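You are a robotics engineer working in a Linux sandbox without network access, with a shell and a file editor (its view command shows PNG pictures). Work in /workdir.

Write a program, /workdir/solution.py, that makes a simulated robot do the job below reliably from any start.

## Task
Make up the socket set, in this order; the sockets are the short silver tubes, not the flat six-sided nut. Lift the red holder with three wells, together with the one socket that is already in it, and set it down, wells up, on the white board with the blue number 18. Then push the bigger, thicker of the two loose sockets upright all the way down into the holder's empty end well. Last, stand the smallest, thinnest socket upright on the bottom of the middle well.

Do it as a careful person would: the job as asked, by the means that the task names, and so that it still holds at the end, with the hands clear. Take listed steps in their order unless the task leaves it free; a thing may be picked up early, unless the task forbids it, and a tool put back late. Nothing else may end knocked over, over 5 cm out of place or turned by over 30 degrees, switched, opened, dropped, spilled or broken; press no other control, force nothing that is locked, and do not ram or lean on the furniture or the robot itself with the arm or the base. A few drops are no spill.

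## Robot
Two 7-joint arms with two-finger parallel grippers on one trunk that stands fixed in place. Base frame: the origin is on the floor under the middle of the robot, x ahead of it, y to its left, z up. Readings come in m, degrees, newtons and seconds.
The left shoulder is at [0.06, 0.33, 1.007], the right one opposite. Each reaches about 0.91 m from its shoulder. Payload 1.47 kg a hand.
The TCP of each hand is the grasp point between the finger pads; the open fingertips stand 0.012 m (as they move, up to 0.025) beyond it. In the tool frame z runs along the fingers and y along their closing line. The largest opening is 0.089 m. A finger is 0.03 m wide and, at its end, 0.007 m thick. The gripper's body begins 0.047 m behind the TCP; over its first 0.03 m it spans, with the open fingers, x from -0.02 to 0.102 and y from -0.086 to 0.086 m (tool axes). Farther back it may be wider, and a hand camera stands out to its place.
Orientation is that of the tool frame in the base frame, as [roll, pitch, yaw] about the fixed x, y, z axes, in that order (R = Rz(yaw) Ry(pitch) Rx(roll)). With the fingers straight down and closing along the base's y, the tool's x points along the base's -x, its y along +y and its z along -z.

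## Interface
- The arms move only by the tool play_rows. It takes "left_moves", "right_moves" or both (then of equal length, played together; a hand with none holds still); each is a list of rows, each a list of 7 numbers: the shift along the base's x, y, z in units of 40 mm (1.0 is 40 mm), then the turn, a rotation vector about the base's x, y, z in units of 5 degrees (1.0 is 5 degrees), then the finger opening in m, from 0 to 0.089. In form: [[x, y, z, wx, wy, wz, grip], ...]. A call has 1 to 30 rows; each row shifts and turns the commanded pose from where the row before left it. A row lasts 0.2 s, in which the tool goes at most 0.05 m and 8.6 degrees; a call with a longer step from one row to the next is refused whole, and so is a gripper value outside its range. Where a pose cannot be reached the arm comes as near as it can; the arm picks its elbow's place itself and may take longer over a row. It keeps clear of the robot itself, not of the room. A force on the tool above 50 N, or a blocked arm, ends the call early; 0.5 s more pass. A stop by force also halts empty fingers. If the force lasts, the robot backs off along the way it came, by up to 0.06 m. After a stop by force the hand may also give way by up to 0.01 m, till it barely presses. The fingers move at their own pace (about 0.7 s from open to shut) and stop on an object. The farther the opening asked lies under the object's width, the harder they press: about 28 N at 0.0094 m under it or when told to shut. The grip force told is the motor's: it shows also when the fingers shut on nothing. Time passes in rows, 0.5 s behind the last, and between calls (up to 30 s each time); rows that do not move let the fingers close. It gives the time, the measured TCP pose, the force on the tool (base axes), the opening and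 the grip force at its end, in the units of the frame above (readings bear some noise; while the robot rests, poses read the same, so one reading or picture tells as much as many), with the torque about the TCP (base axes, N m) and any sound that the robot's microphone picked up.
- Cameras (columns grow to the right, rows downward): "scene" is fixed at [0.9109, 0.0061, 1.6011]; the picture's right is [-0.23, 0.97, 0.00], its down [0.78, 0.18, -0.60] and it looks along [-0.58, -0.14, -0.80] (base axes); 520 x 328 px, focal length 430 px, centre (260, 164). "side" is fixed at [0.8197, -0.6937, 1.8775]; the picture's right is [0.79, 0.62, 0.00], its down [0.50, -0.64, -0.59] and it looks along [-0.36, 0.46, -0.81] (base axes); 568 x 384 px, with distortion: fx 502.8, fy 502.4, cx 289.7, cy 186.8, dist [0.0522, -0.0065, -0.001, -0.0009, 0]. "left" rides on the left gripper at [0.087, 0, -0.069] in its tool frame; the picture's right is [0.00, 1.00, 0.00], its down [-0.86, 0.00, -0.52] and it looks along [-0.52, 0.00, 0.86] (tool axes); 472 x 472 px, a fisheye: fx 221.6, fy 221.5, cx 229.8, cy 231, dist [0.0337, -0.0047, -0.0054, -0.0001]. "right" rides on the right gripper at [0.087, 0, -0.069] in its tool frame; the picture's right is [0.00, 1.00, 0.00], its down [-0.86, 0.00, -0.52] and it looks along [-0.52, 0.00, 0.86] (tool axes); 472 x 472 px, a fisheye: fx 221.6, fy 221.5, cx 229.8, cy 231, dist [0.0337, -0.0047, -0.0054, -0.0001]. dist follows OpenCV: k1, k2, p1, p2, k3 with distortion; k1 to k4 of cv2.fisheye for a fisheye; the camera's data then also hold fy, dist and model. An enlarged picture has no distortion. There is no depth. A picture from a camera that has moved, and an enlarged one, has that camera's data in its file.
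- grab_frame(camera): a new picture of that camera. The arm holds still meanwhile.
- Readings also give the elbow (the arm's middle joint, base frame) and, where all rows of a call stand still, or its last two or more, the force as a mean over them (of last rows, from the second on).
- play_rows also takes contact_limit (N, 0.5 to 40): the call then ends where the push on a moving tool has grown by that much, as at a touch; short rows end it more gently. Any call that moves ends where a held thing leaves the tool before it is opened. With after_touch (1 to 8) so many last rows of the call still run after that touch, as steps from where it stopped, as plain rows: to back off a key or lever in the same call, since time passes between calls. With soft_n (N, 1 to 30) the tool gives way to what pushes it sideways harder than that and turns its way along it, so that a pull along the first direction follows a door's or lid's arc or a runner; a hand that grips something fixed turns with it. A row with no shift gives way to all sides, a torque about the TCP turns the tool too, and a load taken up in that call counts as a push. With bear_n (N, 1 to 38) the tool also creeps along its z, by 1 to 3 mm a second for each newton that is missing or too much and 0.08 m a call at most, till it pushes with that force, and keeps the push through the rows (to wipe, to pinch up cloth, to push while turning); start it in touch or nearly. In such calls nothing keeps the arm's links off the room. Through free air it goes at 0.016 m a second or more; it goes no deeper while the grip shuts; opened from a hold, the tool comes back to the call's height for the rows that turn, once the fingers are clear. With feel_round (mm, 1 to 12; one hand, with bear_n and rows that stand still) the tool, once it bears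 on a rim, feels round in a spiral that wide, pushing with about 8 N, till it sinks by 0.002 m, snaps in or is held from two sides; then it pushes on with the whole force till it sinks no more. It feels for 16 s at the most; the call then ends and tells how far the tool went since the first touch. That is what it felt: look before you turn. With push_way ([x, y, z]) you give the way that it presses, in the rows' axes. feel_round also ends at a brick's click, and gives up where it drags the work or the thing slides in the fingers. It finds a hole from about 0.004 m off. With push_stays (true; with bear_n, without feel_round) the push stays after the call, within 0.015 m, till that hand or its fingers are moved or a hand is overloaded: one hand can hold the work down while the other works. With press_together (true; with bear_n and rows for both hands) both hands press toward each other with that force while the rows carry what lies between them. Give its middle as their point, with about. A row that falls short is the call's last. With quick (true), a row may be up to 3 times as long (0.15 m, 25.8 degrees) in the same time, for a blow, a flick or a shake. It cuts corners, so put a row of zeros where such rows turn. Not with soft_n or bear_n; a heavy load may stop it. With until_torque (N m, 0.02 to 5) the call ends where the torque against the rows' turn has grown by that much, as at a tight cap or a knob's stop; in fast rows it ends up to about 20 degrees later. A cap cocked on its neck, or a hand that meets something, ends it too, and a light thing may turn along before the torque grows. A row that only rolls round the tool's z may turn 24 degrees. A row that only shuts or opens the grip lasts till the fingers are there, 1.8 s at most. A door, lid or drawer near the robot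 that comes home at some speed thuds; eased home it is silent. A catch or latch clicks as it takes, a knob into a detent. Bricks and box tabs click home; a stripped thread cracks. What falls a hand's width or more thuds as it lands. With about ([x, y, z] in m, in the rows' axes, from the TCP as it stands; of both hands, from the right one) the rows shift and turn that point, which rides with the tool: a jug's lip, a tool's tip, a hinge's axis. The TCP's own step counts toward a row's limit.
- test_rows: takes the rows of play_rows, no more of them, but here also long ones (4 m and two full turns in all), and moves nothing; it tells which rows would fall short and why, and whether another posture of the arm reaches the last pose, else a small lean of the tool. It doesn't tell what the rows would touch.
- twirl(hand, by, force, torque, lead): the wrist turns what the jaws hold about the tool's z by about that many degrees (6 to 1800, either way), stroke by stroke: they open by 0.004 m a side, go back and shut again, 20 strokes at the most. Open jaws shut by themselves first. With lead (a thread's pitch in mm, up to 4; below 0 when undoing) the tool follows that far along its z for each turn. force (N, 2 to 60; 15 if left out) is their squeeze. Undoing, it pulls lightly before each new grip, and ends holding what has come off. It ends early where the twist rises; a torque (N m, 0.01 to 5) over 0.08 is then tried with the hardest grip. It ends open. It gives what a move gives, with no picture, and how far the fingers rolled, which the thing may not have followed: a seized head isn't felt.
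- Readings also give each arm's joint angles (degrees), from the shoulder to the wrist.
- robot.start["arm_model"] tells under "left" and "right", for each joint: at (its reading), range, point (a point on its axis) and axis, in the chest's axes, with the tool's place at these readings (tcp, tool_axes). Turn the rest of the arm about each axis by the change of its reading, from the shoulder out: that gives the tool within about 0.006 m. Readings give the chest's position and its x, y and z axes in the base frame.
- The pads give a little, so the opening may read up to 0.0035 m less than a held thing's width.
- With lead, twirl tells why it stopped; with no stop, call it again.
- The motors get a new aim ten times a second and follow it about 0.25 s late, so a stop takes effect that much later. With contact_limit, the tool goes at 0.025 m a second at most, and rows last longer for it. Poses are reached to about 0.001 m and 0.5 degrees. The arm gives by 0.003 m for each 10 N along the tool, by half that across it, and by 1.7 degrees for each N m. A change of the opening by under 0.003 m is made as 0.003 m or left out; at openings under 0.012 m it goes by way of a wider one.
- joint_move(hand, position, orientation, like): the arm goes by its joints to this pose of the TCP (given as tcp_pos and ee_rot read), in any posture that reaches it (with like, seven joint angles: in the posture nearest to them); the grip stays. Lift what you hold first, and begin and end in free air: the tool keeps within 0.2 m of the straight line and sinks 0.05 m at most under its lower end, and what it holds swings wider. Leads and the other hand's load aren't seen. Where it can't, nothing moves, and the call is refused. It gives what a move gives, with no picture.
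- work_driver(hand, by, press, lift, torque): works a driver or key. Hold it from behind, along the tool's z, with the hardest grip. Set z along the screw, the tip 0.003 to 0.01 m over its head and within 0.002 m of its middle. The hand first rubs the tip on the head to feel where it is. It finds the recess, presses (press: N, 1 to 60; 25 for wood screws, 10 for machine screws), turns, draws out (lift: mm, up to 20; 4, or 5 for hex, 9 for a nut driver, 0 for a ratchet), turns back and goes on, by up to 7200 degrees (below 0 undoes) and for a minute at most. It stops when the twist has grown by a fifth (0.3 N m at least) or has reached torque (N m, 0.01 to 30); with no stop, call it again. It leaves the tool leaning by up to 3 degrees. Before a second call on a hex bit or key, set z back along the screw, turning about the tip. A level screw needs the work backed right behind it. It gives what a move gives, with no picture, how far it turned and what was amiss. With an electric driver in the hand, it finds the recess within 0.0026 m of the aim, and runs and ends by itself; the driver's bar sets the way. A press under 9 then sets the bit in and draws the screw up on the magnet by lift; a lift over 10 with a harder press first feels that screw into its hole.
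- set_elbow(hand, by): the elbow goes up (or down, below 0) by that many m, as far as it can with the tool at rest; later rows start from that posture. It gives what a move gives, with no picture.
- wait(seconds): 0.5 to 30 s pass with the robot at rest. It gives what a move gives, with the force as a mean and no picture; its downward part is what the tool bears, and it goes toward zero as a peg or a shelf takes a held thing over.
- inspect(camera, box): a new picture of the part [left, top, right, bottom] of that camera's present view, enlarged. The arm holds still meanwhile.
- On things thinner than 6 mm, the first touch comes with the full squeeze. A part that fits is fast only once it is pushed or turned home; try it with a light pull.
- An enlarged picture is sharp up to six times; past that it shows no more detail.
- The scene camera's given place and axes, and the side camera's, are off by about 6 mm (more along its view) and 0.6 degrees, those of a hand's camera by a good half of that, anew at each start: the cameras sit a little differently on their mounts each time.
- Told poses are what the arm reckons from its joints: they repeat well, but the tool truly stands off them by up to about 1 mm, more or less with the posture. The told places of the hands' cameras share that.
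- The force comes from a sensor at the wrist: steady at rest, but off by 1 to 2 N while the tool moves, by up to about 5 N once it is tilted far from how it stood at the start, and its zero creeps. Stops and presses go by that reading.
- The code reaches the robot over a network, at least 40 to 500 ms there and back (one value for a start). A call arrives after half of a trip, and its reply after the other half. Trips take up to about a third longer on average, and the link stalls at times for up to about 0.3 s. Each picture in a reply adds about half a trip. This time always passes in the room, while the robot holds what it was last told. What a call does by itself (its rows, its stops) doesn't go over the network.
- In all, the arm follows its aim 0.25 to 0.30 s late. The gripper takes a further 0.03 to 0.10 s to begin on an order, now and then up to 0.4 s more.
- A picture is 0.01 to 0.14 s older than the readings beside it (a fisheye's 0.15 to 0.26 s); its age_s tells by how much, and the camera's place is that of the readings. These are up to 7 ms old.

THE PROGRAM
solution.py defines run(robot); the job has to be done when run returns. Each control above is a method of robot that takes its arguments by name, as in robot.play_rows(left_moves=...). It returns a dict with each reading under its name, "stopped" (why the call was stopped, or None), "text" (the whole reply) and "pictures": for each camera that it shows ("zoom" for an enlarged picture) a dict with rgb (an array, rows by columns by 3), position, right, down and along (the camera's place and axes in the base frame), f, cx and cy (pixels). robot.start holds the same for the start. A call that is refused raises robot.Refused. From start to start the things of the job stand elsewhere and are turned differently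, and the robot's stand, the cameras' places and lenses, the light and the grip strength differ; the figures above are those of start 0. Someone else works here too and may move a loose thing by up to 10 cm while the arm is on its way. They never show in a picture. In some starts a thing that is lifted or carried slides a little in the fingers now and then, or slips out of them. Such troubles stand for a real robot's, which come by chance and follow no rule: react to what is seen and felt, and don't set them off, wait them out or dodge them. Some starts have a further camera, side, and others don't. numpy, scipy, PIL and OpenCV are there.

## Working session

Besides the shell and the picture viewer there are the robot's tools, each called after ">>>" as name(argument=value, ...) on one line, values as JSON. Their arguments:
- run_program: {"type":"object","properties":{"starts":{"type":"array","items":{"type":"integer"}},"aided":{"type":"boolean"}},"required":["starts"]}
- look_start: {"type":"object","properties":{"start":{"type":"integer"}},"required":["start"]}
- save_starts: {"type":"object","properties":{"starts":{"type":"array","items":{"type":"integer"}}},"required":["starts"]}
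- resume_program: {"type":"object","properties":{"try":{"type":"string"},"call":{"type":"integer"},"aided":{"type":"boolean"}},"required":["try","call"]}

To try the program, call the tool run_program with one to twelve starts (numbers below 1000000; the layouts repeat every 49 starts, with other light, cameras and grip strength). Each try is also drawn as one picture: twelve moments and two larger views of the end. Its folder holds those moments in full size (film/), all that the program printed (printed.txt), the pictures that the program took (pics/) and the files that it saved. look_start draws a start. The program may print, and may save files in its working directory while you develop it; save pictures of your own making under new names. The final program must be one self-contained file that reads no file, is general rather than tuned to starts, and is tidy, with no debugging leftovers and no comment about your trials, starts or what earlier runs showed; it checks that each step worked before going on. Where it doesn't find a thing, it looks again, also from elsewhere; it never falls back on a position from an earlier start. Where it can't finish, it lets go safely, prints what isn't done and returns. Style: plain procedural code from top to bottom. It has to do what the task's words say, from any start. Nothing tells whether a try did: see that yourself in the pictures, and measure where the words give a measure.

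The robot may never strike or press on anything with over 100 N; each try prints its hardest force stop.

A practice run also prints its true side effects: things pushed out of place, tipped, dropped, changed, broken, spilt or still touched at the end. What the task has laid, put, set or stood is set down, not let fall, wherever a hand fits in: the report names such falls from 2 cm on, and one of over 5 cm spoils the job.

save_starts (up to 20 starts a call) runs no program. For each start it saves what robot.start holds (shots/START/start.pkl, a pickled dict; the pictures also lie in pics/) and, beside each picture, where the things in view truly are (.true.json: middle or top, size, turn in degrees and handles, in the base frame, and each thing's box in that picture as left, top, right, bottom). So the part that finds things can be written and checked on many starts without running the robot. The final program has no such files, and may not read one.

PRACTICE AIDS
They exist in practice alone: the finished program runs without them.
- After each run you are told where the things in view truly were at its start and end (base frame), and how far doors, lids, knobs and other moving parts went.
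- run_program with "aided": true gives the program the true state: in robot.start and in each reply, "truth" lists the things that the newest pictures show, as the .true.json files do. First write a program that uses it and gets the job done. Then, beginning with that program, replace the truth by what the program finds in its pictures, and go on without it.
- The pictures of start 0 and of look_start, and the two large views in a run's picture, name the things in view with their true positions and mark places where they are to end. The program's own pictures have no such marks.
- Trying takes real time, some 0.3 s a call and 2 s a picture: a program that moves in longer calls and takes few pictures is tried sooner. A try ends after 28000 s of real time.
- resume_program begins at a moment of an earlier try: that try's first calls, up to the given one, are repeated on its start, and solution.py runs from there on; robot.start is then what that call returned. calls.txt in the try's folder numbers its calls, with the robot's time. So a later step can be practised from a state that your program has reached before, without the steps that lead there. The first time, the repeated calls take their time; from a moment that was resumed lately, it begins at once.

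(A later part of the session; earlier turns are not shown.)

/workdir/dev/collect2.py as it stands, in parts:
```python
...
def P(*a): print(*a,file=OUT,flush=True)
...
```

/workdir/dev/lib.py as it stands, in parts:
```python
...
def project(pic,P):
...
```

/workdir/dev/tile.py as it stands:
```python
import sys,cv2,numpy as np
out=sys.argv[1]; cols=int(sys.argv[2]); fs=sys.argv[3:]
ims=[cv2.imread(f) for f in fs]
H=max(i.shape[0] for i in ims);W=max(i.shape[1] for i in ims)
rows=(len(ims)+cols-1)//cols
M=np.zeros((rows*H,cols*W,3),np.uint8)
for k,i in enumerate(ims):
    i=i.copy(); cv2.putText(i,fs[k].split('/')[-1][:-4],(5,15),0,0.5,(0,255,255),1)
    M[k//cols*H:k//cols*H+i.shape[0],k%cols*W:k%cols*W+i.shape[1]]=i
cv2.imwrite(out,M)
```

```bash
cd /workdir; R=$(ls -d runs/*_start8|tail -1); cat $R/out.txt | cut -c1-260 | grep -v -E '^(left_|chest)'; python3 dev/tile.py dev/m1.png 4 $(ls $R/pics/*.png | tail -n +5); cp dev/collect2.py solution.py
```

```text
left [0.45 0.3  1.1 ] (0, 0) [0.4498, 0.3001, 1.0992] [-179.9, 0.3, 0.0] [-33.0, -19.6, 30.5, 111.8, 9.7, 85.5, -4.8] [0.0281, 0.2771, 1.2981] None 5.8
right [ 0.45 -0.45  1.05] (0, 0) [0.4494, -0.4491, 1.0506] [179.9, 0.0, 0.2] [-4.8, -14.3, -10.8, 117.8, -2.8, 76.3, -14.8] [0.0369, -0.338, 1.3041] None 5.8
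left [0.5  0.33 1.2 ] (10, 70) [0.5003, 0.3297, 1.2003] [179.5, -70.2, 10.4] [-24.3, -47.6, 27.7, 151.2, 32.6, 3.9, -11.8] [-0.099, 0.2318, 1.239] None 9.3
left [0.4  0.55 1.2 ] (45, 70) [0.4003, 0.5498, 1.2002] [180.0, -70.2, 45.1] [-57.0, -57.5, 27.0, 155.6, 28.4, 9.4, -5.8] [-0.0409, 0.1312, 1.204] None 12.3
left [0.36 0.58 1.15] (45, 0) [0.3597, 0.581, 1.1506] [179.9, -0.1, 44.6] [-69.8, -16.5, 23.9, 101.9, 6.7, 93.1, -1.7] [0.067, 0.2879, 1.302] None 15.9
right [ 0.55 -0.05  0.93] (150, 0) [0.5491, -0.0506, 0.9311] [179.8, 0.0, 149.9] [20.5, 19.7, 10.6, 97.8, -3.9, 62.7, -117.6] [0.195, -0.2688, 1.2649] None 21.8
right [ 0.55 -0.05  0.93] (-80, 0) [0.5499, -0.0504, 0.9311] [-179.6, 0.0, -80.1] [46.7, 20.4, -19.6, 97.9, 7.4, 62.6, 104.9] [0.175, -0.234, 1.2641] None 29.5
clock: 30.5
right_tcp_pos: [0.5499, -0.0504, 0.9311]
right_ee_rot: [-179.6, 0.0, -80.1]
right_contact_force: [0.0, 0.2, -0.3]
right_moment: [-0.03, -0.01, 0.0]
right_gripper_width: 0.0888
right_grip_force: 0.0
right_joint angles: [46.7, 20.4, -19.6, 97.9, 7.4, 62.6, 104.9]
right_elbow: [0.175, -0.234, 1.2641]
right hand out of reach, approached as far as the arm can: row 1
right [ 0.55 -0.05  0.93] (30, 0) [0.5497, -0.0503, 0.9295] [179.7, 0.1, 29.8] [32.8, 19.8, -3.4, 97.6, 1.0, 62.7, -0.7] [0.187, -0.2522, 1.2648] None 34.6
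right [ 0.85 -0.05  0.93] (30, 0) [0.7046, -0.0508, 0.9295] [-179.8, -0.1, 29.8] [24.2, 66.6, -5.1, 19.4, 4.9, 93.9, -7.2] [0.326, -0.2149, 1.0751] None 36.6
clock: 36.6
right_tcp_pos: [0.7046, -0.0508, 0.9295]
right_ee_rot: [-179.8, -0.1, 29.8]
right_contact_force: [
back 80 [0.6244, -0.0515, 0.9292] None
right [ 0.5  -0.1   0.85] (20, 0) [0.4997, -0.0994, 0.8504] [-179.8, -0.2, 20.2] [32.6, 13.6, -5.2, 120.5, 1.9, 45.7, 6.1] [0.1639, -0.2688, 1.2789] None 40.8
right [ 0.5  -0.1   0.82] (20, 0) [0.5003, -0.1, 0.8201] [179.7, -0.1, 20.2] [32.5, 17.0, -5.0, 121.5, 1.7, 41.5, 6.3] [0.1771, -0.261, 1.2721] None 42.3
touch 0.0 [0.5007, -0.1, 0.8044] [-0.4, -0.1, 0.7] stopped in row 12 (right hand): the force on the tool changed by as much as was asked; the commanded pose now lies on the row's line, as far along as the tool got 45.5 0.0
[0.5007, -0.1, 0.8045] [-0.2, 0.0, 0.4]
up 20 [0.5003, -0.1003, 0.8242] None
right [ 0.5  -0.1   0.82] (20, 0) [0.5006, -0.1, 0.8203] [179.8, 0.4, 19.7] [32.2, 17.3, -4.8, 121.0, 1.9, 42.2, 6.6] [0.178, -0.2609, 1.271] None 49.8
touch 0.03 [0.5001, -0.0999, 0.8049] [0.0, 0.0, 0.3] stopped in row 12 (right hand): the force on the tool changed by as much as was asked; the commanded pose now lies on the row's line, as far along as the tool got 52.8 0.03
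[0.5002, -0.1, 0.8049] [-0.3, -0.1, 0.1]
up 20 [0.5007, -0.1, 0.8244] None
right [ 0.5  -0.1   0.82] (20, 0) [0.4993, -0.1001, 0.8203] [-179.6, -0.3, 20.2] [31.7, 16.7, -4.3, 122.0, 2.5, 41.1, 5.5] [0.176, -0.2629, 1.273] None 57.1
touch 0.06 [0.4995, -0.0997, 0.8014] [-0.4, 0.0, 0.2] stopped in row 14 (right hand): the force on the tool changed by as much as was asked; the commanded pose now lies on the row's line, as far along as the tool got 60.7 0.06
[0.4995, -0.0997, 0.8015] [-0.4, 0.1, 0.0]
up 20 [0.4994, -0.0996, 0.8212] None
right [ 0.5  -0.1   0.82] (20, 0) [0.5006, -0.1004, 0.8202] [179.9, -0.1, 19.7] [31.8, 16.9, -4.4, 121.6, 1.8, 41.4, 6.6] [0.1769, -0.2621, 1.2721] None 65.1
touch 0.089 [0.5005, -0.1002, 0.7922] [0.0, -0.1, 0.2] stopped in row 20 (right hand): the force on the tool changed by as much as was asked; the commanded pose now lies on the row's line, as far along as the tool got 69.7 0.0888
[0.5005, -0.1002, 0.7922] [0.1, 0.2, 0.3]
up 20 [0.5, -0.1003, 0.8117] None
right [ 0.5  -0.1   0.81] (20, 0) [0.5002, -0.1003, 0.8107] [-180.0, 0.2, 20.2] [31.4, 18.2, -3.9, 121.6, 1.9, 40.5, 6.0] [0.1829, -0.2591, 1.2691] None 74.1
bear [0.5009, -0.0999, 0.8043] [-8.9, -5.2, 21.3] None 75.8 clock: 75.8
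[0.5009, -0.0999, 0.8043] [-8.6, -5.2, 21.3]
up 20 [0.5001, -0.1003, 0.8132] None
right [ 0.55 -0.1   0.9 ] (90, 0) [0.5498, -0.1002, 0.8999] [179.8, -0.1, 89.9] [20.2, 17.1, 5.4, 106.6, -1.9, 56.2, -63.4] [0.1861, -0.278, 1.272] None 81.7
```

View /workdir/dev/m1.png

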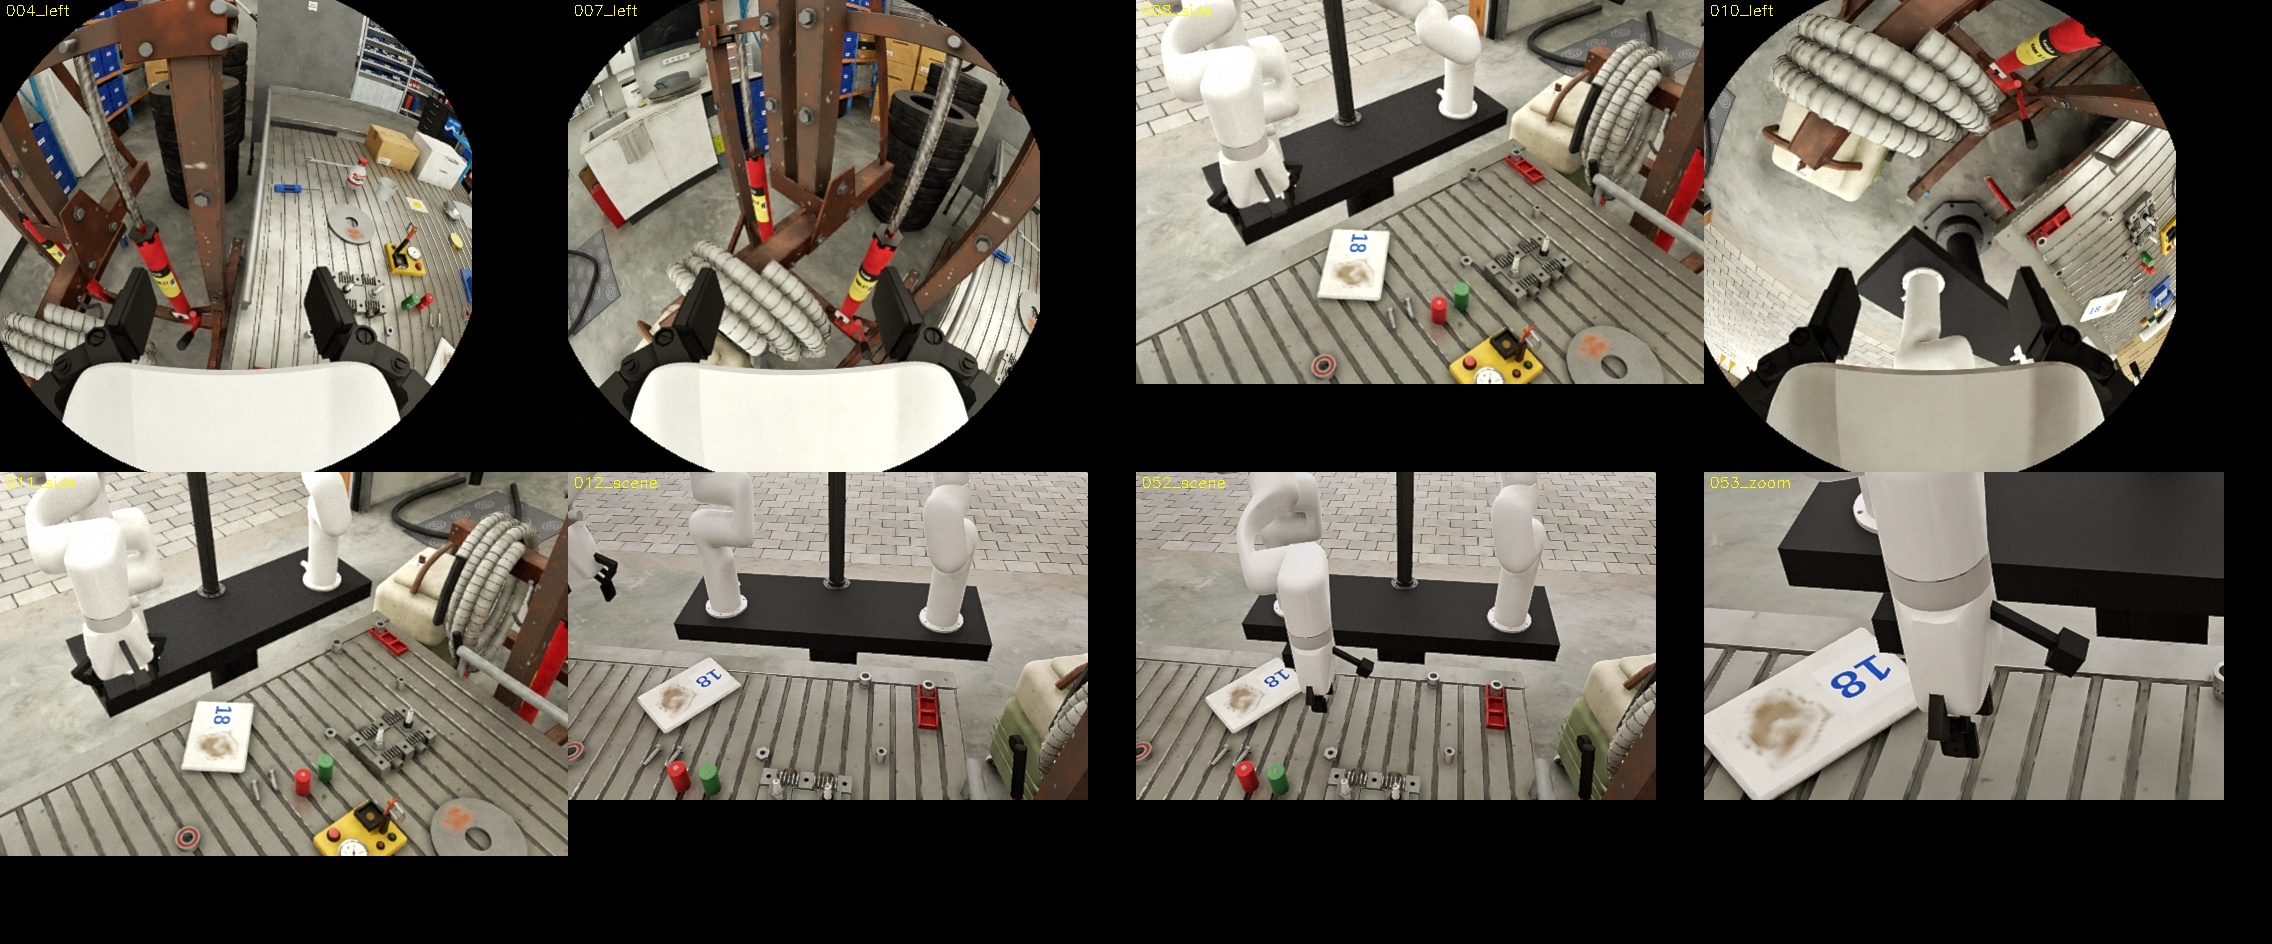

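>>> run_program(starts=[7,9,23,26,10,33], aided=true)

```text
start 7: the program ran to its end; ended at 24 s after 28 calls; force stops 0; side effects: none; picture: runs/006_start7/film.png
truly, at the start (base frame, m): socket holder middle [0.504, 0.229, 0.788], turned 180.0 degrees; number board middle [0.465, -0.125, 0.786], turned 8.0 degrees; socket middle [0.59, 0.155, 0.797], turned 175.0 degrees; near socket well top [0.504, 0.269, 0.783], turned 180.0 degrees; socket middle [0.618, -0.029, 0.797], turned -117.0 degrees; middle socket well top [0.504, 0.229, 0.783], turned 180.0 degrees; socket middle [0.504, 0.189, 0.8], turned 180.0 degrees; nut middle [0.61, -0.08, 0.786], turned -90.0 degrees; new spark plug middle [0.71, -0.025, 0.829], turned -90.0 degrees; old spark plug middle [0.71, 0.065, 0.829], turned -90.0 degrees; torch battery middle [0.69, -0.16, 0.81], turned -90.0 degrees; cylinder head middle [0.71, 0.02, 0.799], turned -90.0 degrees; bolt middle [0.637, -0.258, 0.787], turned 160.0 degrees; torch battery middle [0.69, -0.22, 0.81], turned -90.0 degrees
truly, at the end (base frame, m): socket holder middle [0.504, 0.229, 0.788], turned 180.0 degrees; number board middle [0.465, -0.125, 0.786], turned 8.0 degrees; socket middle [0.59, 0.155, 0.797], turned 175.0 degrees; near socket well top [0.504, 0.269, 0.783], turned 180.0 degrees; socket middle [0.618, -0.029, 0.797], turned -117.0 degrees; middle socket well top [0.504, 0.229, 0.783], turned 180.0 degrees; battery tester contact arm middle [0.88, -0.156, 0.9], turned to 100.0 degrees (shut 0.0, open 100.0); torch battery middle [0.69, -0.16, 0.81], turned -90.0 degrees; battery tester test button middle [0.817, -0.24, 0.811], slid to -0.0 (shut 0.0, open 0.005); battery tester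 middle [0.85, -0.2, 0.826], turned -90.0 degrees; torch battery middle [0.69, -0.22, 0.81], turned -90.0 degrees; old spark plug middle [0.71, 0.065, 0.829], turned -90.0 degrees; new spark plug middle [0.71, -0.025, 0.829], turned -90.0 degrees; cylinder head middle [0.71, 0.02, 0.799], turned -90.0 degrees; bolt middle [0.637, -0.258, 0.787], turned 160.0 degrees; nut middle [0.61, -0.08, 0.786], turned -90.0 degrees
truly, parts that move: battery tester test button slides from 0 (shut) to 5 (open) mm: -0 at the start, -0 to -0 on the way, -0 at the end; battery tester contact arm turns from 0 (shut) to 100 (open) degrees: 100 at the start, 100 to 100 on the way, 100 at the end

start 9: the program ran to its end; ended at 34 s after 28 calls; force stops 0; side effects: none; picture: runs/006_start9/film.png
truly, at the start (base frame, m): socket holder middle [0.4, 0.12, 0.788], turned -138.0 degrees; number board middle [0.378, -0.17, 0.786], turned -98.0 degrees; socket middle [0.29, 0.036, 0.797], turned -98.0 degrees; near socket well top [0.373, 0.15, 0.783], turned -138.0 degrees; socket middle [0.784, -0.003, 0.797], turned -170.0 degrees; middle socket well top [0.4, 0.12, 0.783], turned -138.0 degrees; socket middle [0.427, 0.09, 0.8], turned -138.0 degrees; nut middle [0.56, -0.13, 0.786], turned -90.0 degrees; new spark plug middle [0.66, -0.075, 0.829], turned -90.0 degrees; torch battery middle [0.64, -0.21, 0.81], turned -90.0 degrees; old spark plug middle [0.66, 0.015, 0.829], turned -90.0 degrees; cylinder head middle [0.66, -0.03, 0.799], turned -90.0 degrees; bolt middle [0.587, -0.308, 0.787], turned 160.0 degrees; torch battery middle [0.64, -0.27, 0.81], turned -90.0 degrees; bolt middle [0.587, -0.353, 0.787], turned 160.0 degrees
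truly, at the end (base frame, m): socket holder middle [0.4, 0.12, 0.788], turned -138.0 degrees; number board middle [0.378, -0.17, 0.786], turned -98.0 degrees; socket middle [0.29, 0.036, 0.797], turned -98.0 degrees; near socket well top [0.373, 0.15, 0.783], turned -138.0 degrees; socket middle [0.784, -0.003, 0.797], turned -170.0 degrees; middle socket well top [0.4, 0.12, 0.783], turned -138.0 degrees; battery tester contact arm middle [0.83, -0.206, 0.9], turned to 100.0 degrees (shut 0.0, open 100.0); battery tester middle [0.8, -0.25, 0.826], turned -90.0 degrees; new spark plug middle [0.66, -0.075, 0.829], turned -90.0 degrees; battery tester test button middle [0.767, -0.29, 0.811], slid to -0.0 (shut 0.0, open 0.005); torch battery middle [0.64, -0.21, 0.81], turned -90.0 degrees; cylinder head middle [0.66, -0.03, 0.799], turned -90.0 degrees; torch battery middle [0.64, -0.27, 0.81], turned -90.0 degrees; old spark plug middle [0.66, 0.015, 0.829], turned -90.0 degrees; brake disc middle [0.93, -0.06, 0.786], turned -90.0 degrees; nut middle [0.56, -0.13, 0.786], turned -90.0 degrees
truly, parts that move: battery tester test button slides from 0 (shut) to 5 (open) mm: -0 at the start, -0 to -0 on the way, -0 at the end; battery tester contact arm turns from 0 (shut) to 100 (open) degrees: 100 at the start, 100 to 100 on the way, 100 at the end

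start 23: the program ran to its end; ended at 25 s after 28 calls; force stops 0; side effects: none; picture: runs/006_start23/film.png
truly, at the start (base frame, m): socket holder middle [0.534, 0.155, 0.788], turned 17.0 degrees; number board middle [0.435, -0.289, 0.786], turned 104.0 degrees; socket middle [0.603, 0.035, 0.797], turned 104.0 degrees; near socket well top [0.546, 0.117, 0.783], turned 17.0 degrees; socket middle [0.696, -0.207, 0.797], turned 144.0 degrees; middle socket well top [0.534, 0.155, 0.783], turned 17.0 degrees; socket middle [0.523, 0.193, 0.8], turned 17.0 degrees; nut middle [0.66, -0.13, 0.786], turned -90.0 degrees; bolt middle [0.687, -0.308, 0.787], turned 160.0 degrees; bolt middle [0.687, -0.353, 0.787], turned 160.0 degrees; torch battery middle [0.74, -0.21, 0.81], turned -90.0 degrees; torch battery middle [0.74, -0.27, 0.81], turned -90.0 degrees; new spark plug middle [0.76, -0.075, 0.829], turned -90.0 degrees; old spark plug middle [0.76, 0.015, 0.829], turned -90.0 degrees
truly, at the end (base frame, m): socket holder middle [0.534, 0.155, 0.788], turned 17.0 degrees; number board middle [0.435, -0.289, 0.786], turned 104.0 degrees; socket middle [0.603, 0.035, 0.797], turned 104.0 degrees; near socket well top [0.546, 0.117, 0.783], turned 17.0 degrees; socket middle [0.696, -0.207, 0.797], turned 144.0 degrees; middle socket well top [0.534, 0.155, 0.783], turned 17.0 degrees; new spark plug middle [0.76, -0.075, 0.829], turned -90.0 degrees; battery tester contact arm middle [0.93, -0.206, 0.9], turned to 100.0 degrees (shut 0.0, open 100.0); torch battery middle [0.74, -0.21, 0.81], turned -90.0 degrees; torch battery middle [0.74, -0.27, 0.81], turned -90.0 degrees; cylinder head middle [0.76, -0.03, 0.799],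 turned -90.0 degrees; old spark plug middle [0.76, 0.015, 0.829], turned -90.0 degrees; nut middle [0.66, -0.13, 0.786], turned -90.0 degrees; battery tester test button middle [0.867, -0.29, 0.811], slid to -0.0 (shut 0.0, open 0.005); battery tester middle [0.9, -0.25, 0.826], turned -90.0 degrees; bolt middle [0.687, -0.308, 0.787], turned 160.0 degrees
truly, parts that move: battery tester test button slides from 0 (shut) to 5 (open) mm: -0 at the start, -0 to -0 on the way, -0 at the end; battery tester contact arm turns from 0 (shut) to 100 (open) degrees: 100 at the start, 100 to 100 on the way, 100 at the end

start 26: the program ran to its end; ended at 28 s after 28 calls; force stops 0; side effects: none; picture: runs/006_start26/film.png
truly, at the start (base frame, m): socket holder middle [0.818, 0.162, 0.788], turned 66.0 degrees; number board middle [0.587, -0.113, 0.786], turned -84.0 degrees; socket middle [0.607, 0.037, 0.797], turned -2.0 degrees; near socket well top [0.855, 0.146, 0.783], turned 66.0 degrees; socket middle [0.831, -0.162, 0.797], turned -38.0 degrees; middle socket well top [0.818, 0.162, 0.783], turned 66.0 degrees; nut middle [0.71, -0.13, 0.786], turned -90.0 degrees
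truly, at the end (base frame, m): socket holder middle [0.818, 0.162, 0.788], turned 66.0 degrees; number board middle [0.587, -0.113, 0.786], turned -84.0 degrees; socket middle [0.607, 0.037, 0.797], turned -2.0 degrees; near socket well top [0.855, 0.146, 0.783], turned 66.0 degrees; socket middle [0.831, -0.162, 0.797], turned -38.0 degrees; middle socket well top [0.818, 0.162, 0.783], turned 66.0 degrees; new spark plug middle [0.81, -0.075, 0.829], turned -90.0 degrees; socket middle [0.781, 0.178, 0.8], turned 66.0 degrees; torch battery middle [0.79, -0.21, 0.81], turned -90.0 degrees; nut middle [0.71, -0.13, 0.786], turned -90.0 degrees; torch battery middle [0.79, -0.27, 0.81], turned -90.0 degrees; cylinder head middle [0.81, -0.03, 0.799], turned -90.0 degrees; battery tester contact arm middle [0.98, -0.206, 0.9], turned to 100.0 degrees (shut 0.0, open 100.0); old spark plug middle [0.81, 0.015, 0.829], turned -90.0 degrees; bolt middle [0.737, -0.308, 0.787], turned 160.0 degrees; battery tester test button middle [0.917, -0.29, 0.811], slid to -0.0 (shut 0.0, open 0.005)
truly, parts that move: battery tester test button slides from 0 (shut) to 5 (open) mm: -0 at the start, -0 to -0 on the way, -0 at the end; battery tester contact arm turns from 0 (shut) to 100 (open) degrees: 100 at the start, 100 to 100 on the way, 100 at the end

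start 10: the program ran to its end; ended at 29 s after 28 calls; force stops 0; side effects: none; picture: runs/006_start10/film.png
truly, at the start (base frame, m): socket holder middle [0.537, 0.175, 0.788], turned 98.0 degrees; number board middle [0.497, -0.096, 0.786], turned -6.0 degrees; socket middle [0.674, -0.03, 0.797], turned -45.0 degrees; near socket well top [0.577, 0.181, 0.783], turned 98.0 degrees; socket middle [0.9, -0.172, 0.797], turned 72.0 degrees; middle socket well top [0.537, 0.175, 0.783], turned 98.0 degrees; socket middle [0.497, 0.169, 0.8], turned 98.0 degrees; nut middle [0.71, -0.18, 0.786], turned -90.0 degrees
truly, at the end (base frame, m): socket holder middle [0.537, 0.175, 0.788], turned 98.0 degrees; number board middle [0.497, -0.096, 0.786], turned -6.0 degrees; socket middle [0.674, -0.03, 0.797], turned -45.0 degrees; near socket well top [0.577, 0.181, 0.783], turned 98.0 degrees; socket middle [0.9, -0.172, 0.797], turned 72.0 degrees; middle socket well top [0.537, 0.175, 0.783], turned 98.0 degrees; new spark plug middle [0.81, -0.125, 0.829], turned -90.0 degrees; old spark plug middle [0.81, -0.035, 0.829], turned -90.0 degrees; cylinder head middle [0.81, -0.08, 0.799], turned -90.0 degrees; torch battery middle [0.79, -0.26, 0.81], turned -90.0 degrees; nut middle [0.71, -0.18, 0.786], turned -90.0 degrees; battery tester contact arm middle [0.98, -0.256, 0.9], turned to 100.0 degrees (shut 0.0, open 100.0); torch battery middle [0.79, -0.32, 0.81], turned -90.0 degrees; bolt middle [0.737, -0.358, 0.787], turned 160.0 degrees; battery tester test button middle [0.917, -0.34, 0.811], slid to -0.0 (shut 0.0, open 0.005); battery tester middle [0.95, -0.3, 0.826], turned -90.0 degrees
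truly, parts that move: crane pump lever turns from 0 (shut) to 40 (open) degrees: -0 at the start, -0 to -0 on the way, -0 at the end; battery tester test button slides from 0 (shut) to 5 (open) mm: -0 at the start, -0 to -0 on the way, -0 at the end; battery tester contact arm turns from 0 (shut) to 100 (open) degrees: 100 at the start, 100 to 100 on the way, 100 at the end

start 33: the program ran to its end; ended at 29 s after 28 calls; force stops 0; side effects: none; picture: runs/006_start33/film.png
truly, at the start (base frame, m): socket holder middle [0.625, 0.073, 0.788], turned -129.0 degrees; number board middle [0.567, -0.245, 0.786], turned -173.0 degrees; socket middle [0.572, -0.052, 0.797], turned 143.0 degrees; near socket well top [0.594, 0.098, 0.783], turned -129.0 degrees; socket middle [0.713, -0.115, 0.797], turned -82.0 degrees; middle socket well top [0.625, 0.073, 0.783], turned -129.0 degrees; socket middle [0.656, 0.047, 0.8], turned -129.0 degrees; nut middle [0.71, -0.18, 0.786], turned -90.0 degrees; bolt middle [0.737, -0.358, 0.787], turned 160.0 degrees; torch battery middle [0.79, -0.26, 0.81], turned -90.0 degrees
truly, at the end (base frame, m): socket holder middle [0.625, 0.073, 0.788], turned -129.0 degrees; number board middle [0.567, -0.245, 0.786], turned -173.0 degrees; socket middle [0.572, -0.052, 0.797], turned 143.0 degrees; near socket well top [0.594, 0.098, 0.783], turned -129.0 degrees; socket middle [0.713, -0.115, 0.797], turned -82.0 degrees; middle socket well top [0.625, 0.073, 0.783], turned -129.0 degrees; new spark plug middle [0.81, -0.125, 0.829], turned -90.0 degrees; old spark plug middle [0.81, -0.035, 0.829], turned -90.0 degrees; cylinder head middle [0.81, -0.08, 0.799], turned -90.0 degrees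; torch battery middle [0.79, -0.26, 0.81], turned -90.0 degrees; nut middle [0.71, -0.18, 0.786], turned -90.0 degrees; battery tester contact arm middle [0.98, -0.256, 0.9], turned to 100.0 degrees (shut 0.0, open 100.0); torch battery middle [0.79, -0.32, 0.81], turned -90.0 degrees; socket middle [0.656, 0.047, 0.8], turned -129.0 degrees; bolt middle [0.737, -0.358, 0.787], turned 160.0 degrees; battery tester test button middle [0.917, -0.34, 0.811], slid to -0.0 (shut 0.0, open 0.005)
truly, parts that move: crane pump lever turns from 0 (shut) to 40 (open) degrees: -0 at the start, -0 to -0 on the way, -0 at the end; battery tester test button slides from 0 (shut) to 5 (open) mm: -0 at the start, -0 to -0 on the way, -0 at the end; battery tester contact arm turns from 0 (shut) to 100 (open) degrees: 100 at the start, 100 to 100 on the way, 100 at the end
```

```bash
cd /workdir
ls runs; cat runs/006_start26/out.txt | cut -c1-200 | sed -n '1,4p;15,18p'
```

```text
003_start0
004_start1
004_start10
004_start23
004_start4
005_start8
006_start10
006_start23
006_start26
006_start33
006_start7
006_start9
left [0.32 0.18 0.97] (0, 0) [0.3187, 0.1809, 0.9701] [-179.9, 0.2, 0.0] [41.1, -35.0, -9.6, 147.2, -5.8, 67.7, 35.5] [-0.029, 0.419, 1.277] None 6.2
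right [ 0.32 -0.15  0.97] (0, 0) [0.3189, -0.1494, 0.9708] [-179.9, 0.1, -0.1] [16.6, -32.1, 15.7, 144.5, 9.2, 66.8, 26.5] [-0.0518, -0.3491, 1.282] None 6.2
left [0.378 0.12  0.97 ] (0, 0) [0.3783, 0.1202, 0.9701] [180.0, -0.1, 0.0] [42.9, -17.3, -8.7, 133.9, -3.0, 63.0, 35.9] [0.038, 0.361, 1.3021] None 8.8
right [ 0.378 -0.21   0.97 ] (0, 0) [0.3782, -0.21, 0.9695] [179.9, -0.2, 0.0] [11.2, -25.8, 8.6, 141.1, 4.0, 64.4, 17.2] [-0.0209, -0.338, 1.293] None 8.8
left [0.726 0.12  0.97 ] (0, 13.779999999999998) [0.7263, 0.1198, 0.9698] [179.9, -13.8, 0.0] [30.7, 38.1, -18.5, 68.7, 8.3, 61.6, 14.1] [0.258, 0.2319, 1.2069] None 24.3
right [ 0.726 -0.21   0.97 ] (0, 13.779999999999998) [0.7258, -0.2106, 0.9698] [-179.8, -13.8, 0.1] [6.6, 31.1, 5.8, 78.2, -6.5, 57.4, 14.0] [0.254, -0.302, 1.2311] None 24.3
left [0.784 0.18  0.97 ] (0, 21.320000000000004) [0.7837, 0.1803, 0.9702] [180.0, -21.6, 0.0] [24.5, 41.4, -18.6, 66.4, 9.5, 52.6, 8.3] [0.277, 0.249, 1.1941] None 26.9
right [ 0.784 -0.15   0.97 ] (0, 21.320000000000004) [0.7841, -0.1497, 0.9705] [180.0, -21.1, -0.3] [13.0, 43.1, 4.2, 61.4, -10.3, 55.6, 20.2] [0.2912, -0.273, 1.185] None 26.9
```

```bash
cd /workdir/dev; cat > sweep.py <<'E'
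from lib import *
from scipy.spatial.transform import Rotation as Rot
import time,sys
BENCH=0.78
MOUNT=np.array([[0,1,0],[-.856,0,-.517],[-.517,0,.856]]).T
def mk(l):
    h=l['cam']; R=Rot.from_euler('xyz',l['r'][h+'_ee_rot'],degrees=True).as_matrix(); p=np.array(l['r'][h+'_tcp_pos'])
    M=R@MOUNT
    return dict(l['pic'],position=p+R@[0.087,0,-0.069],right=M[:,0],down=M[:,1],along=M[:,2],hand=h)
RES=0.002
XS=np.arange(0.22,1.06,RES); YS=np.arange(-0.5,0.42,RES)
def warp(pic,img,z,sl=(slice(None),slice(None))):
    X,Y=np.meshgrid(XS[sl[0]][::1],YS[sl[1]],indexing='ij')
    uv=project(pic,np.stack([X,Y,np.full_like(X,z)],-1)).astype(np.float32)
    ok=(uv[...,1]<258)&(uv[...,1]>3)&(np.hypot(uv[...,0]-pic['cx'],uv[...,1]-pic['cy'])<225)
    return cv2.remap(img,uv[...,0],uv[...,1],cv2.INTER_LINEAR),ok
def sweep(pics,win=5,eps=3.,gaps=(1,2)):
    Z=np.arange(BENCH-0.02,BENCH+0.16,0.004)
    imgs=[]
    for p in pics:
        g=p['rgb'].astype(np.float32); g=cv2.GaussianBlur(g,(0,0),0.6); imgs.append(g*128/np.median(g[30:250,100:370]))
    S=np.zeros((len(Z),len(XS),len(YS)),np.float32); N=S.copy()
    box=lambda a:cv2.blur(a,(win,win))
    for k,z in enumerate(Z):
        W=[]
        for p,g in zip(pics,imgs):
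            w,ok=warp(p,g,z); w=w-box(w); W.append((w,box((w*w).mean(2)),cv2.erode(ok.astype(np.uint8),np.ones((win,win)))))
        for i in range(len(pics)):
            for d in gaps:
                j=i+d
                if j<len(pics) and pics[i]['hand']==pics[j]['hand']:
                    ok=W[i][2]*W[j][2]
                    S[k]+=ok*2*box((W[i][0]*W[j][0]).mean(2))/(W[i][1]+W[j][1]+2*eps**2); N[k]+=ok
    return Z,S,N
if __name__=='__main__':
  for s in map(int,sys.argv[1:]):
    L=pickle.load(open(f'../runs/006_start{s}/log.pkl','rb'))
    t=time.time(); out=[]
    for h in('left','right'):
        pics=[mk(l) for l in L if l['tag']=='survey' and l['cam']==h]
        out.append(sweep(pics))
    print(time.time()-t)
    np.savez(f'/tmp/vol{s}.npz',Z=out[0][0],S=np.array([o[1] for o in out]).astype(np.float16),N=np.array([o[2] for o in out]).astype(np.uint8))
E
python3 sweep.py 7 10
cat > show.py <<'E'
from sweep import *
ims=[]
for s in map(int,sys.argv[1:]):
    d=np.load(f'/tmp/vol{s}.npz'); Z=d['Z']; S=d['S'].astype(np.float32).sum(0); N=d['N'].astype(np.float32).sum(0)
    C=S/(N+1.5)
    k=C.argmax(0); best=C.max(0); low=C[Z<BENCH+0.005].max(0)
    H=Z[k]-BENCH; good=(best>0.35)&(best-low>0.12)
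    v=cv2.applyColorMap(np.clip(H/0.13*255,0,255).astype(np.uint8),cv2.COLORMAP_TURBO); v[~good]=0
    v[(~good)&(C[np.abs(Z-BENCH)<0.007].max(0)>0.35)]=70
    ims.append(cv2.resize(v,None,fx=2,fy=2,interpolation=cv2.INTER_NEAREST))
cv2.imwrite('m1.png',np.hstack(ims))
E
python3 show.py 7 10
```

```text
18.910712957382202
13.68018102645874
```

View /workdir/dev/m1.png

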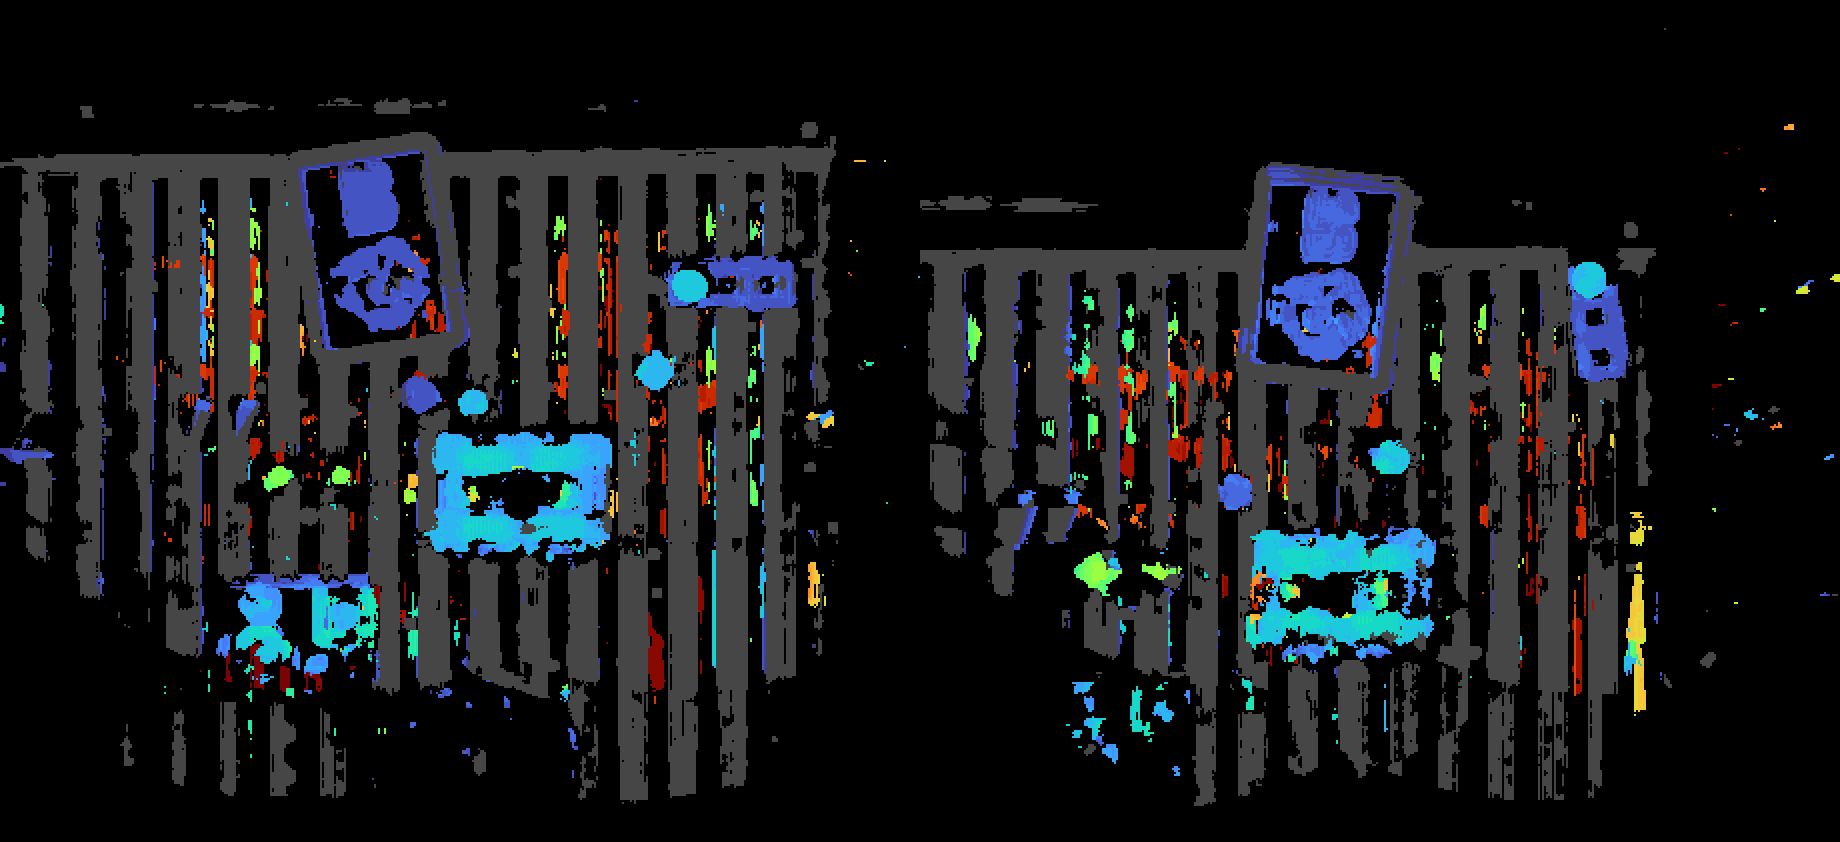

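```bash
cd /workdir/dev; cat > sweep2.py <<'E'
from sweep import *
from scipy.spatial import cKDTree
def flat(pic,z,half,res):
    o=np.arange(-half,half,res); c=pic['position']
    X,Y=np.meshgrid(c[0]+o,c[1]+o,indexing='ij')
    uv=project(pic,np.stack([X,Y,np.full_like(X,z)],-1)).astype(np.float32)
    ok=(uv[...,1]<258)&(uv[...,1]>3)&(np.hypot(uv[...,0]-pic['cx'],uv[...,1]-pic['cy'])<225)
    return cv2.remap(pic['rgb'].astype(np.float32),uv[...,0],uv[...,1],cv2.INTER_LINEAR),ok,X,Y
def relief(pics,win=7,eps=2.5,half=0.3,res=0.0015,thr=0.6,mar=0.2,nb=4,votes=2,sig=3):
    Z=np.arange(BENCH-0.024,BENCH+0.16,0.003)
    F=[]
    box=lambda a:cv2.blur(a,(win,win))
    for p in pics:
        g,ok,X,Y=flat(p,BENCH,half,res); g=cv2.GaussianBlur(g,(0,0),0.6)*128/np.median(g[ok])
        g=(g-cv2.GaussianBlur(g,(0,0),sig))*ok[...,None]
        F.append((g,ok,X,Y,p['position']))
    clouds=[];flats=[]
    for i,(g,ok,X,Y,c) in enumerate(F):
        near=sorted((j for j in range(len(F)) if j!=i and pics[j]['hand']==pics[i]['hand']),key=lambda j:np.linalg.norm(F[j][4]-c))[:nb]
        e=box((g*g).sum(2)); C=[]
        for z in Z:
            ms=[]
            for j in near:
                h,_,_,_,d=F[j]
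                a=(c[2]-z)/(c[2]-BENCH); b=(d[2]-BENCH)/(d[2]-z); s=a*b
                t=((c[:2]-d[:2])*b+half*(1-s))/res
                w=cv2.warpAffine(h,np.array([[s,0,t[1]],[0,s,t[0]]]),g.shape[1::-1],flags=cv2.INTER_LINEAR|cv2.WARP_INVERSE_MAP)
                one=np.ones((1,3),np.float32)
                ms.append(2*box(cv2.transform(g*w,one))/(e+box(cv2.transform(w*w,one))+6*eps**2))
            ms=np.array(ms); C.append(np.sort(ms,0)[-2:].mean(0) if nb>2 else ms.mean(0))
        C=np.array(C); k=C.argmax(0); best=C.max(0); z=Z[k]
        rival=np.where(np.abs(Z[:,None,None]-z)>0.0125,C,-1).max(0)
        good=ok&(best>thr)&(best-rival>mar)&(z>BENCH+0.007)
        a=(c[2]-z[good])/(c[2]-BENCH)
        clouds.append(np.stack([c[0]+(X[good]-c[0])*a,c[1]+(Y[good]-c[1])*a,z[good]],1))
    keep=[]
    trees=[cKDTree(c) for c in clouds]
    for i,c in enumerate(clouds):
        n=sum(np.isfinite(t.query(c,distance_upper_bound=0.0035)[0]).astype(int) for t in trees)
        keep.append(c[n>=votes])
    return np.vstack(keep)
def draw(P):
    H=np.zeros((len(XS),len(YS))); i=np.round((P[:,0]-XS[0])/RES).astype(int); j=np.round((P[:,1]-YS[0])/RES).astype(int)
    m=(i>=0)&(i<len(XS))&(j>=0)&(j<len(YS)); np.maximum.at(H,(i[m],j[m]),P[m,2]-BENCH)
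    v=cv2.applyColorMap(np.clip(H/0.13*255,0,255).astype(np.uint8),cv2.COLORMAP_TURBO); v[H==0]=0
    return v
if __name__=='__main__':
  ims=[]
  for s in (7,10,9):
    L=pickle.load(open(f'../runs/006_start{s}/log.pkl','rb'))
    pics=[mk(l) for l in L if l['tag']=='survey']; col=[]
    for kw in(dict(),dict(thr=0.5,mar=0.1,votes=3)):
        t=time.time(); P=relief(pics,**kw); print(time.time()-t,len(P)); col.append(cv2.resize(draw(P),None,fx=1.4,fy=1.4,interpolation=cv2.INTER_NEAREST))
    ims.append(np.vstack(col))
  cv2.imwrite('m1.png',np.hstack(ims))
E
python3 sweep2.py
```

```text
16.23718285560608 106690
16.808246850967407 136814
16.728140115737915 108382
16.185539722442627 137325
15.318036794662476 99879
16.225476264953613 128251
```

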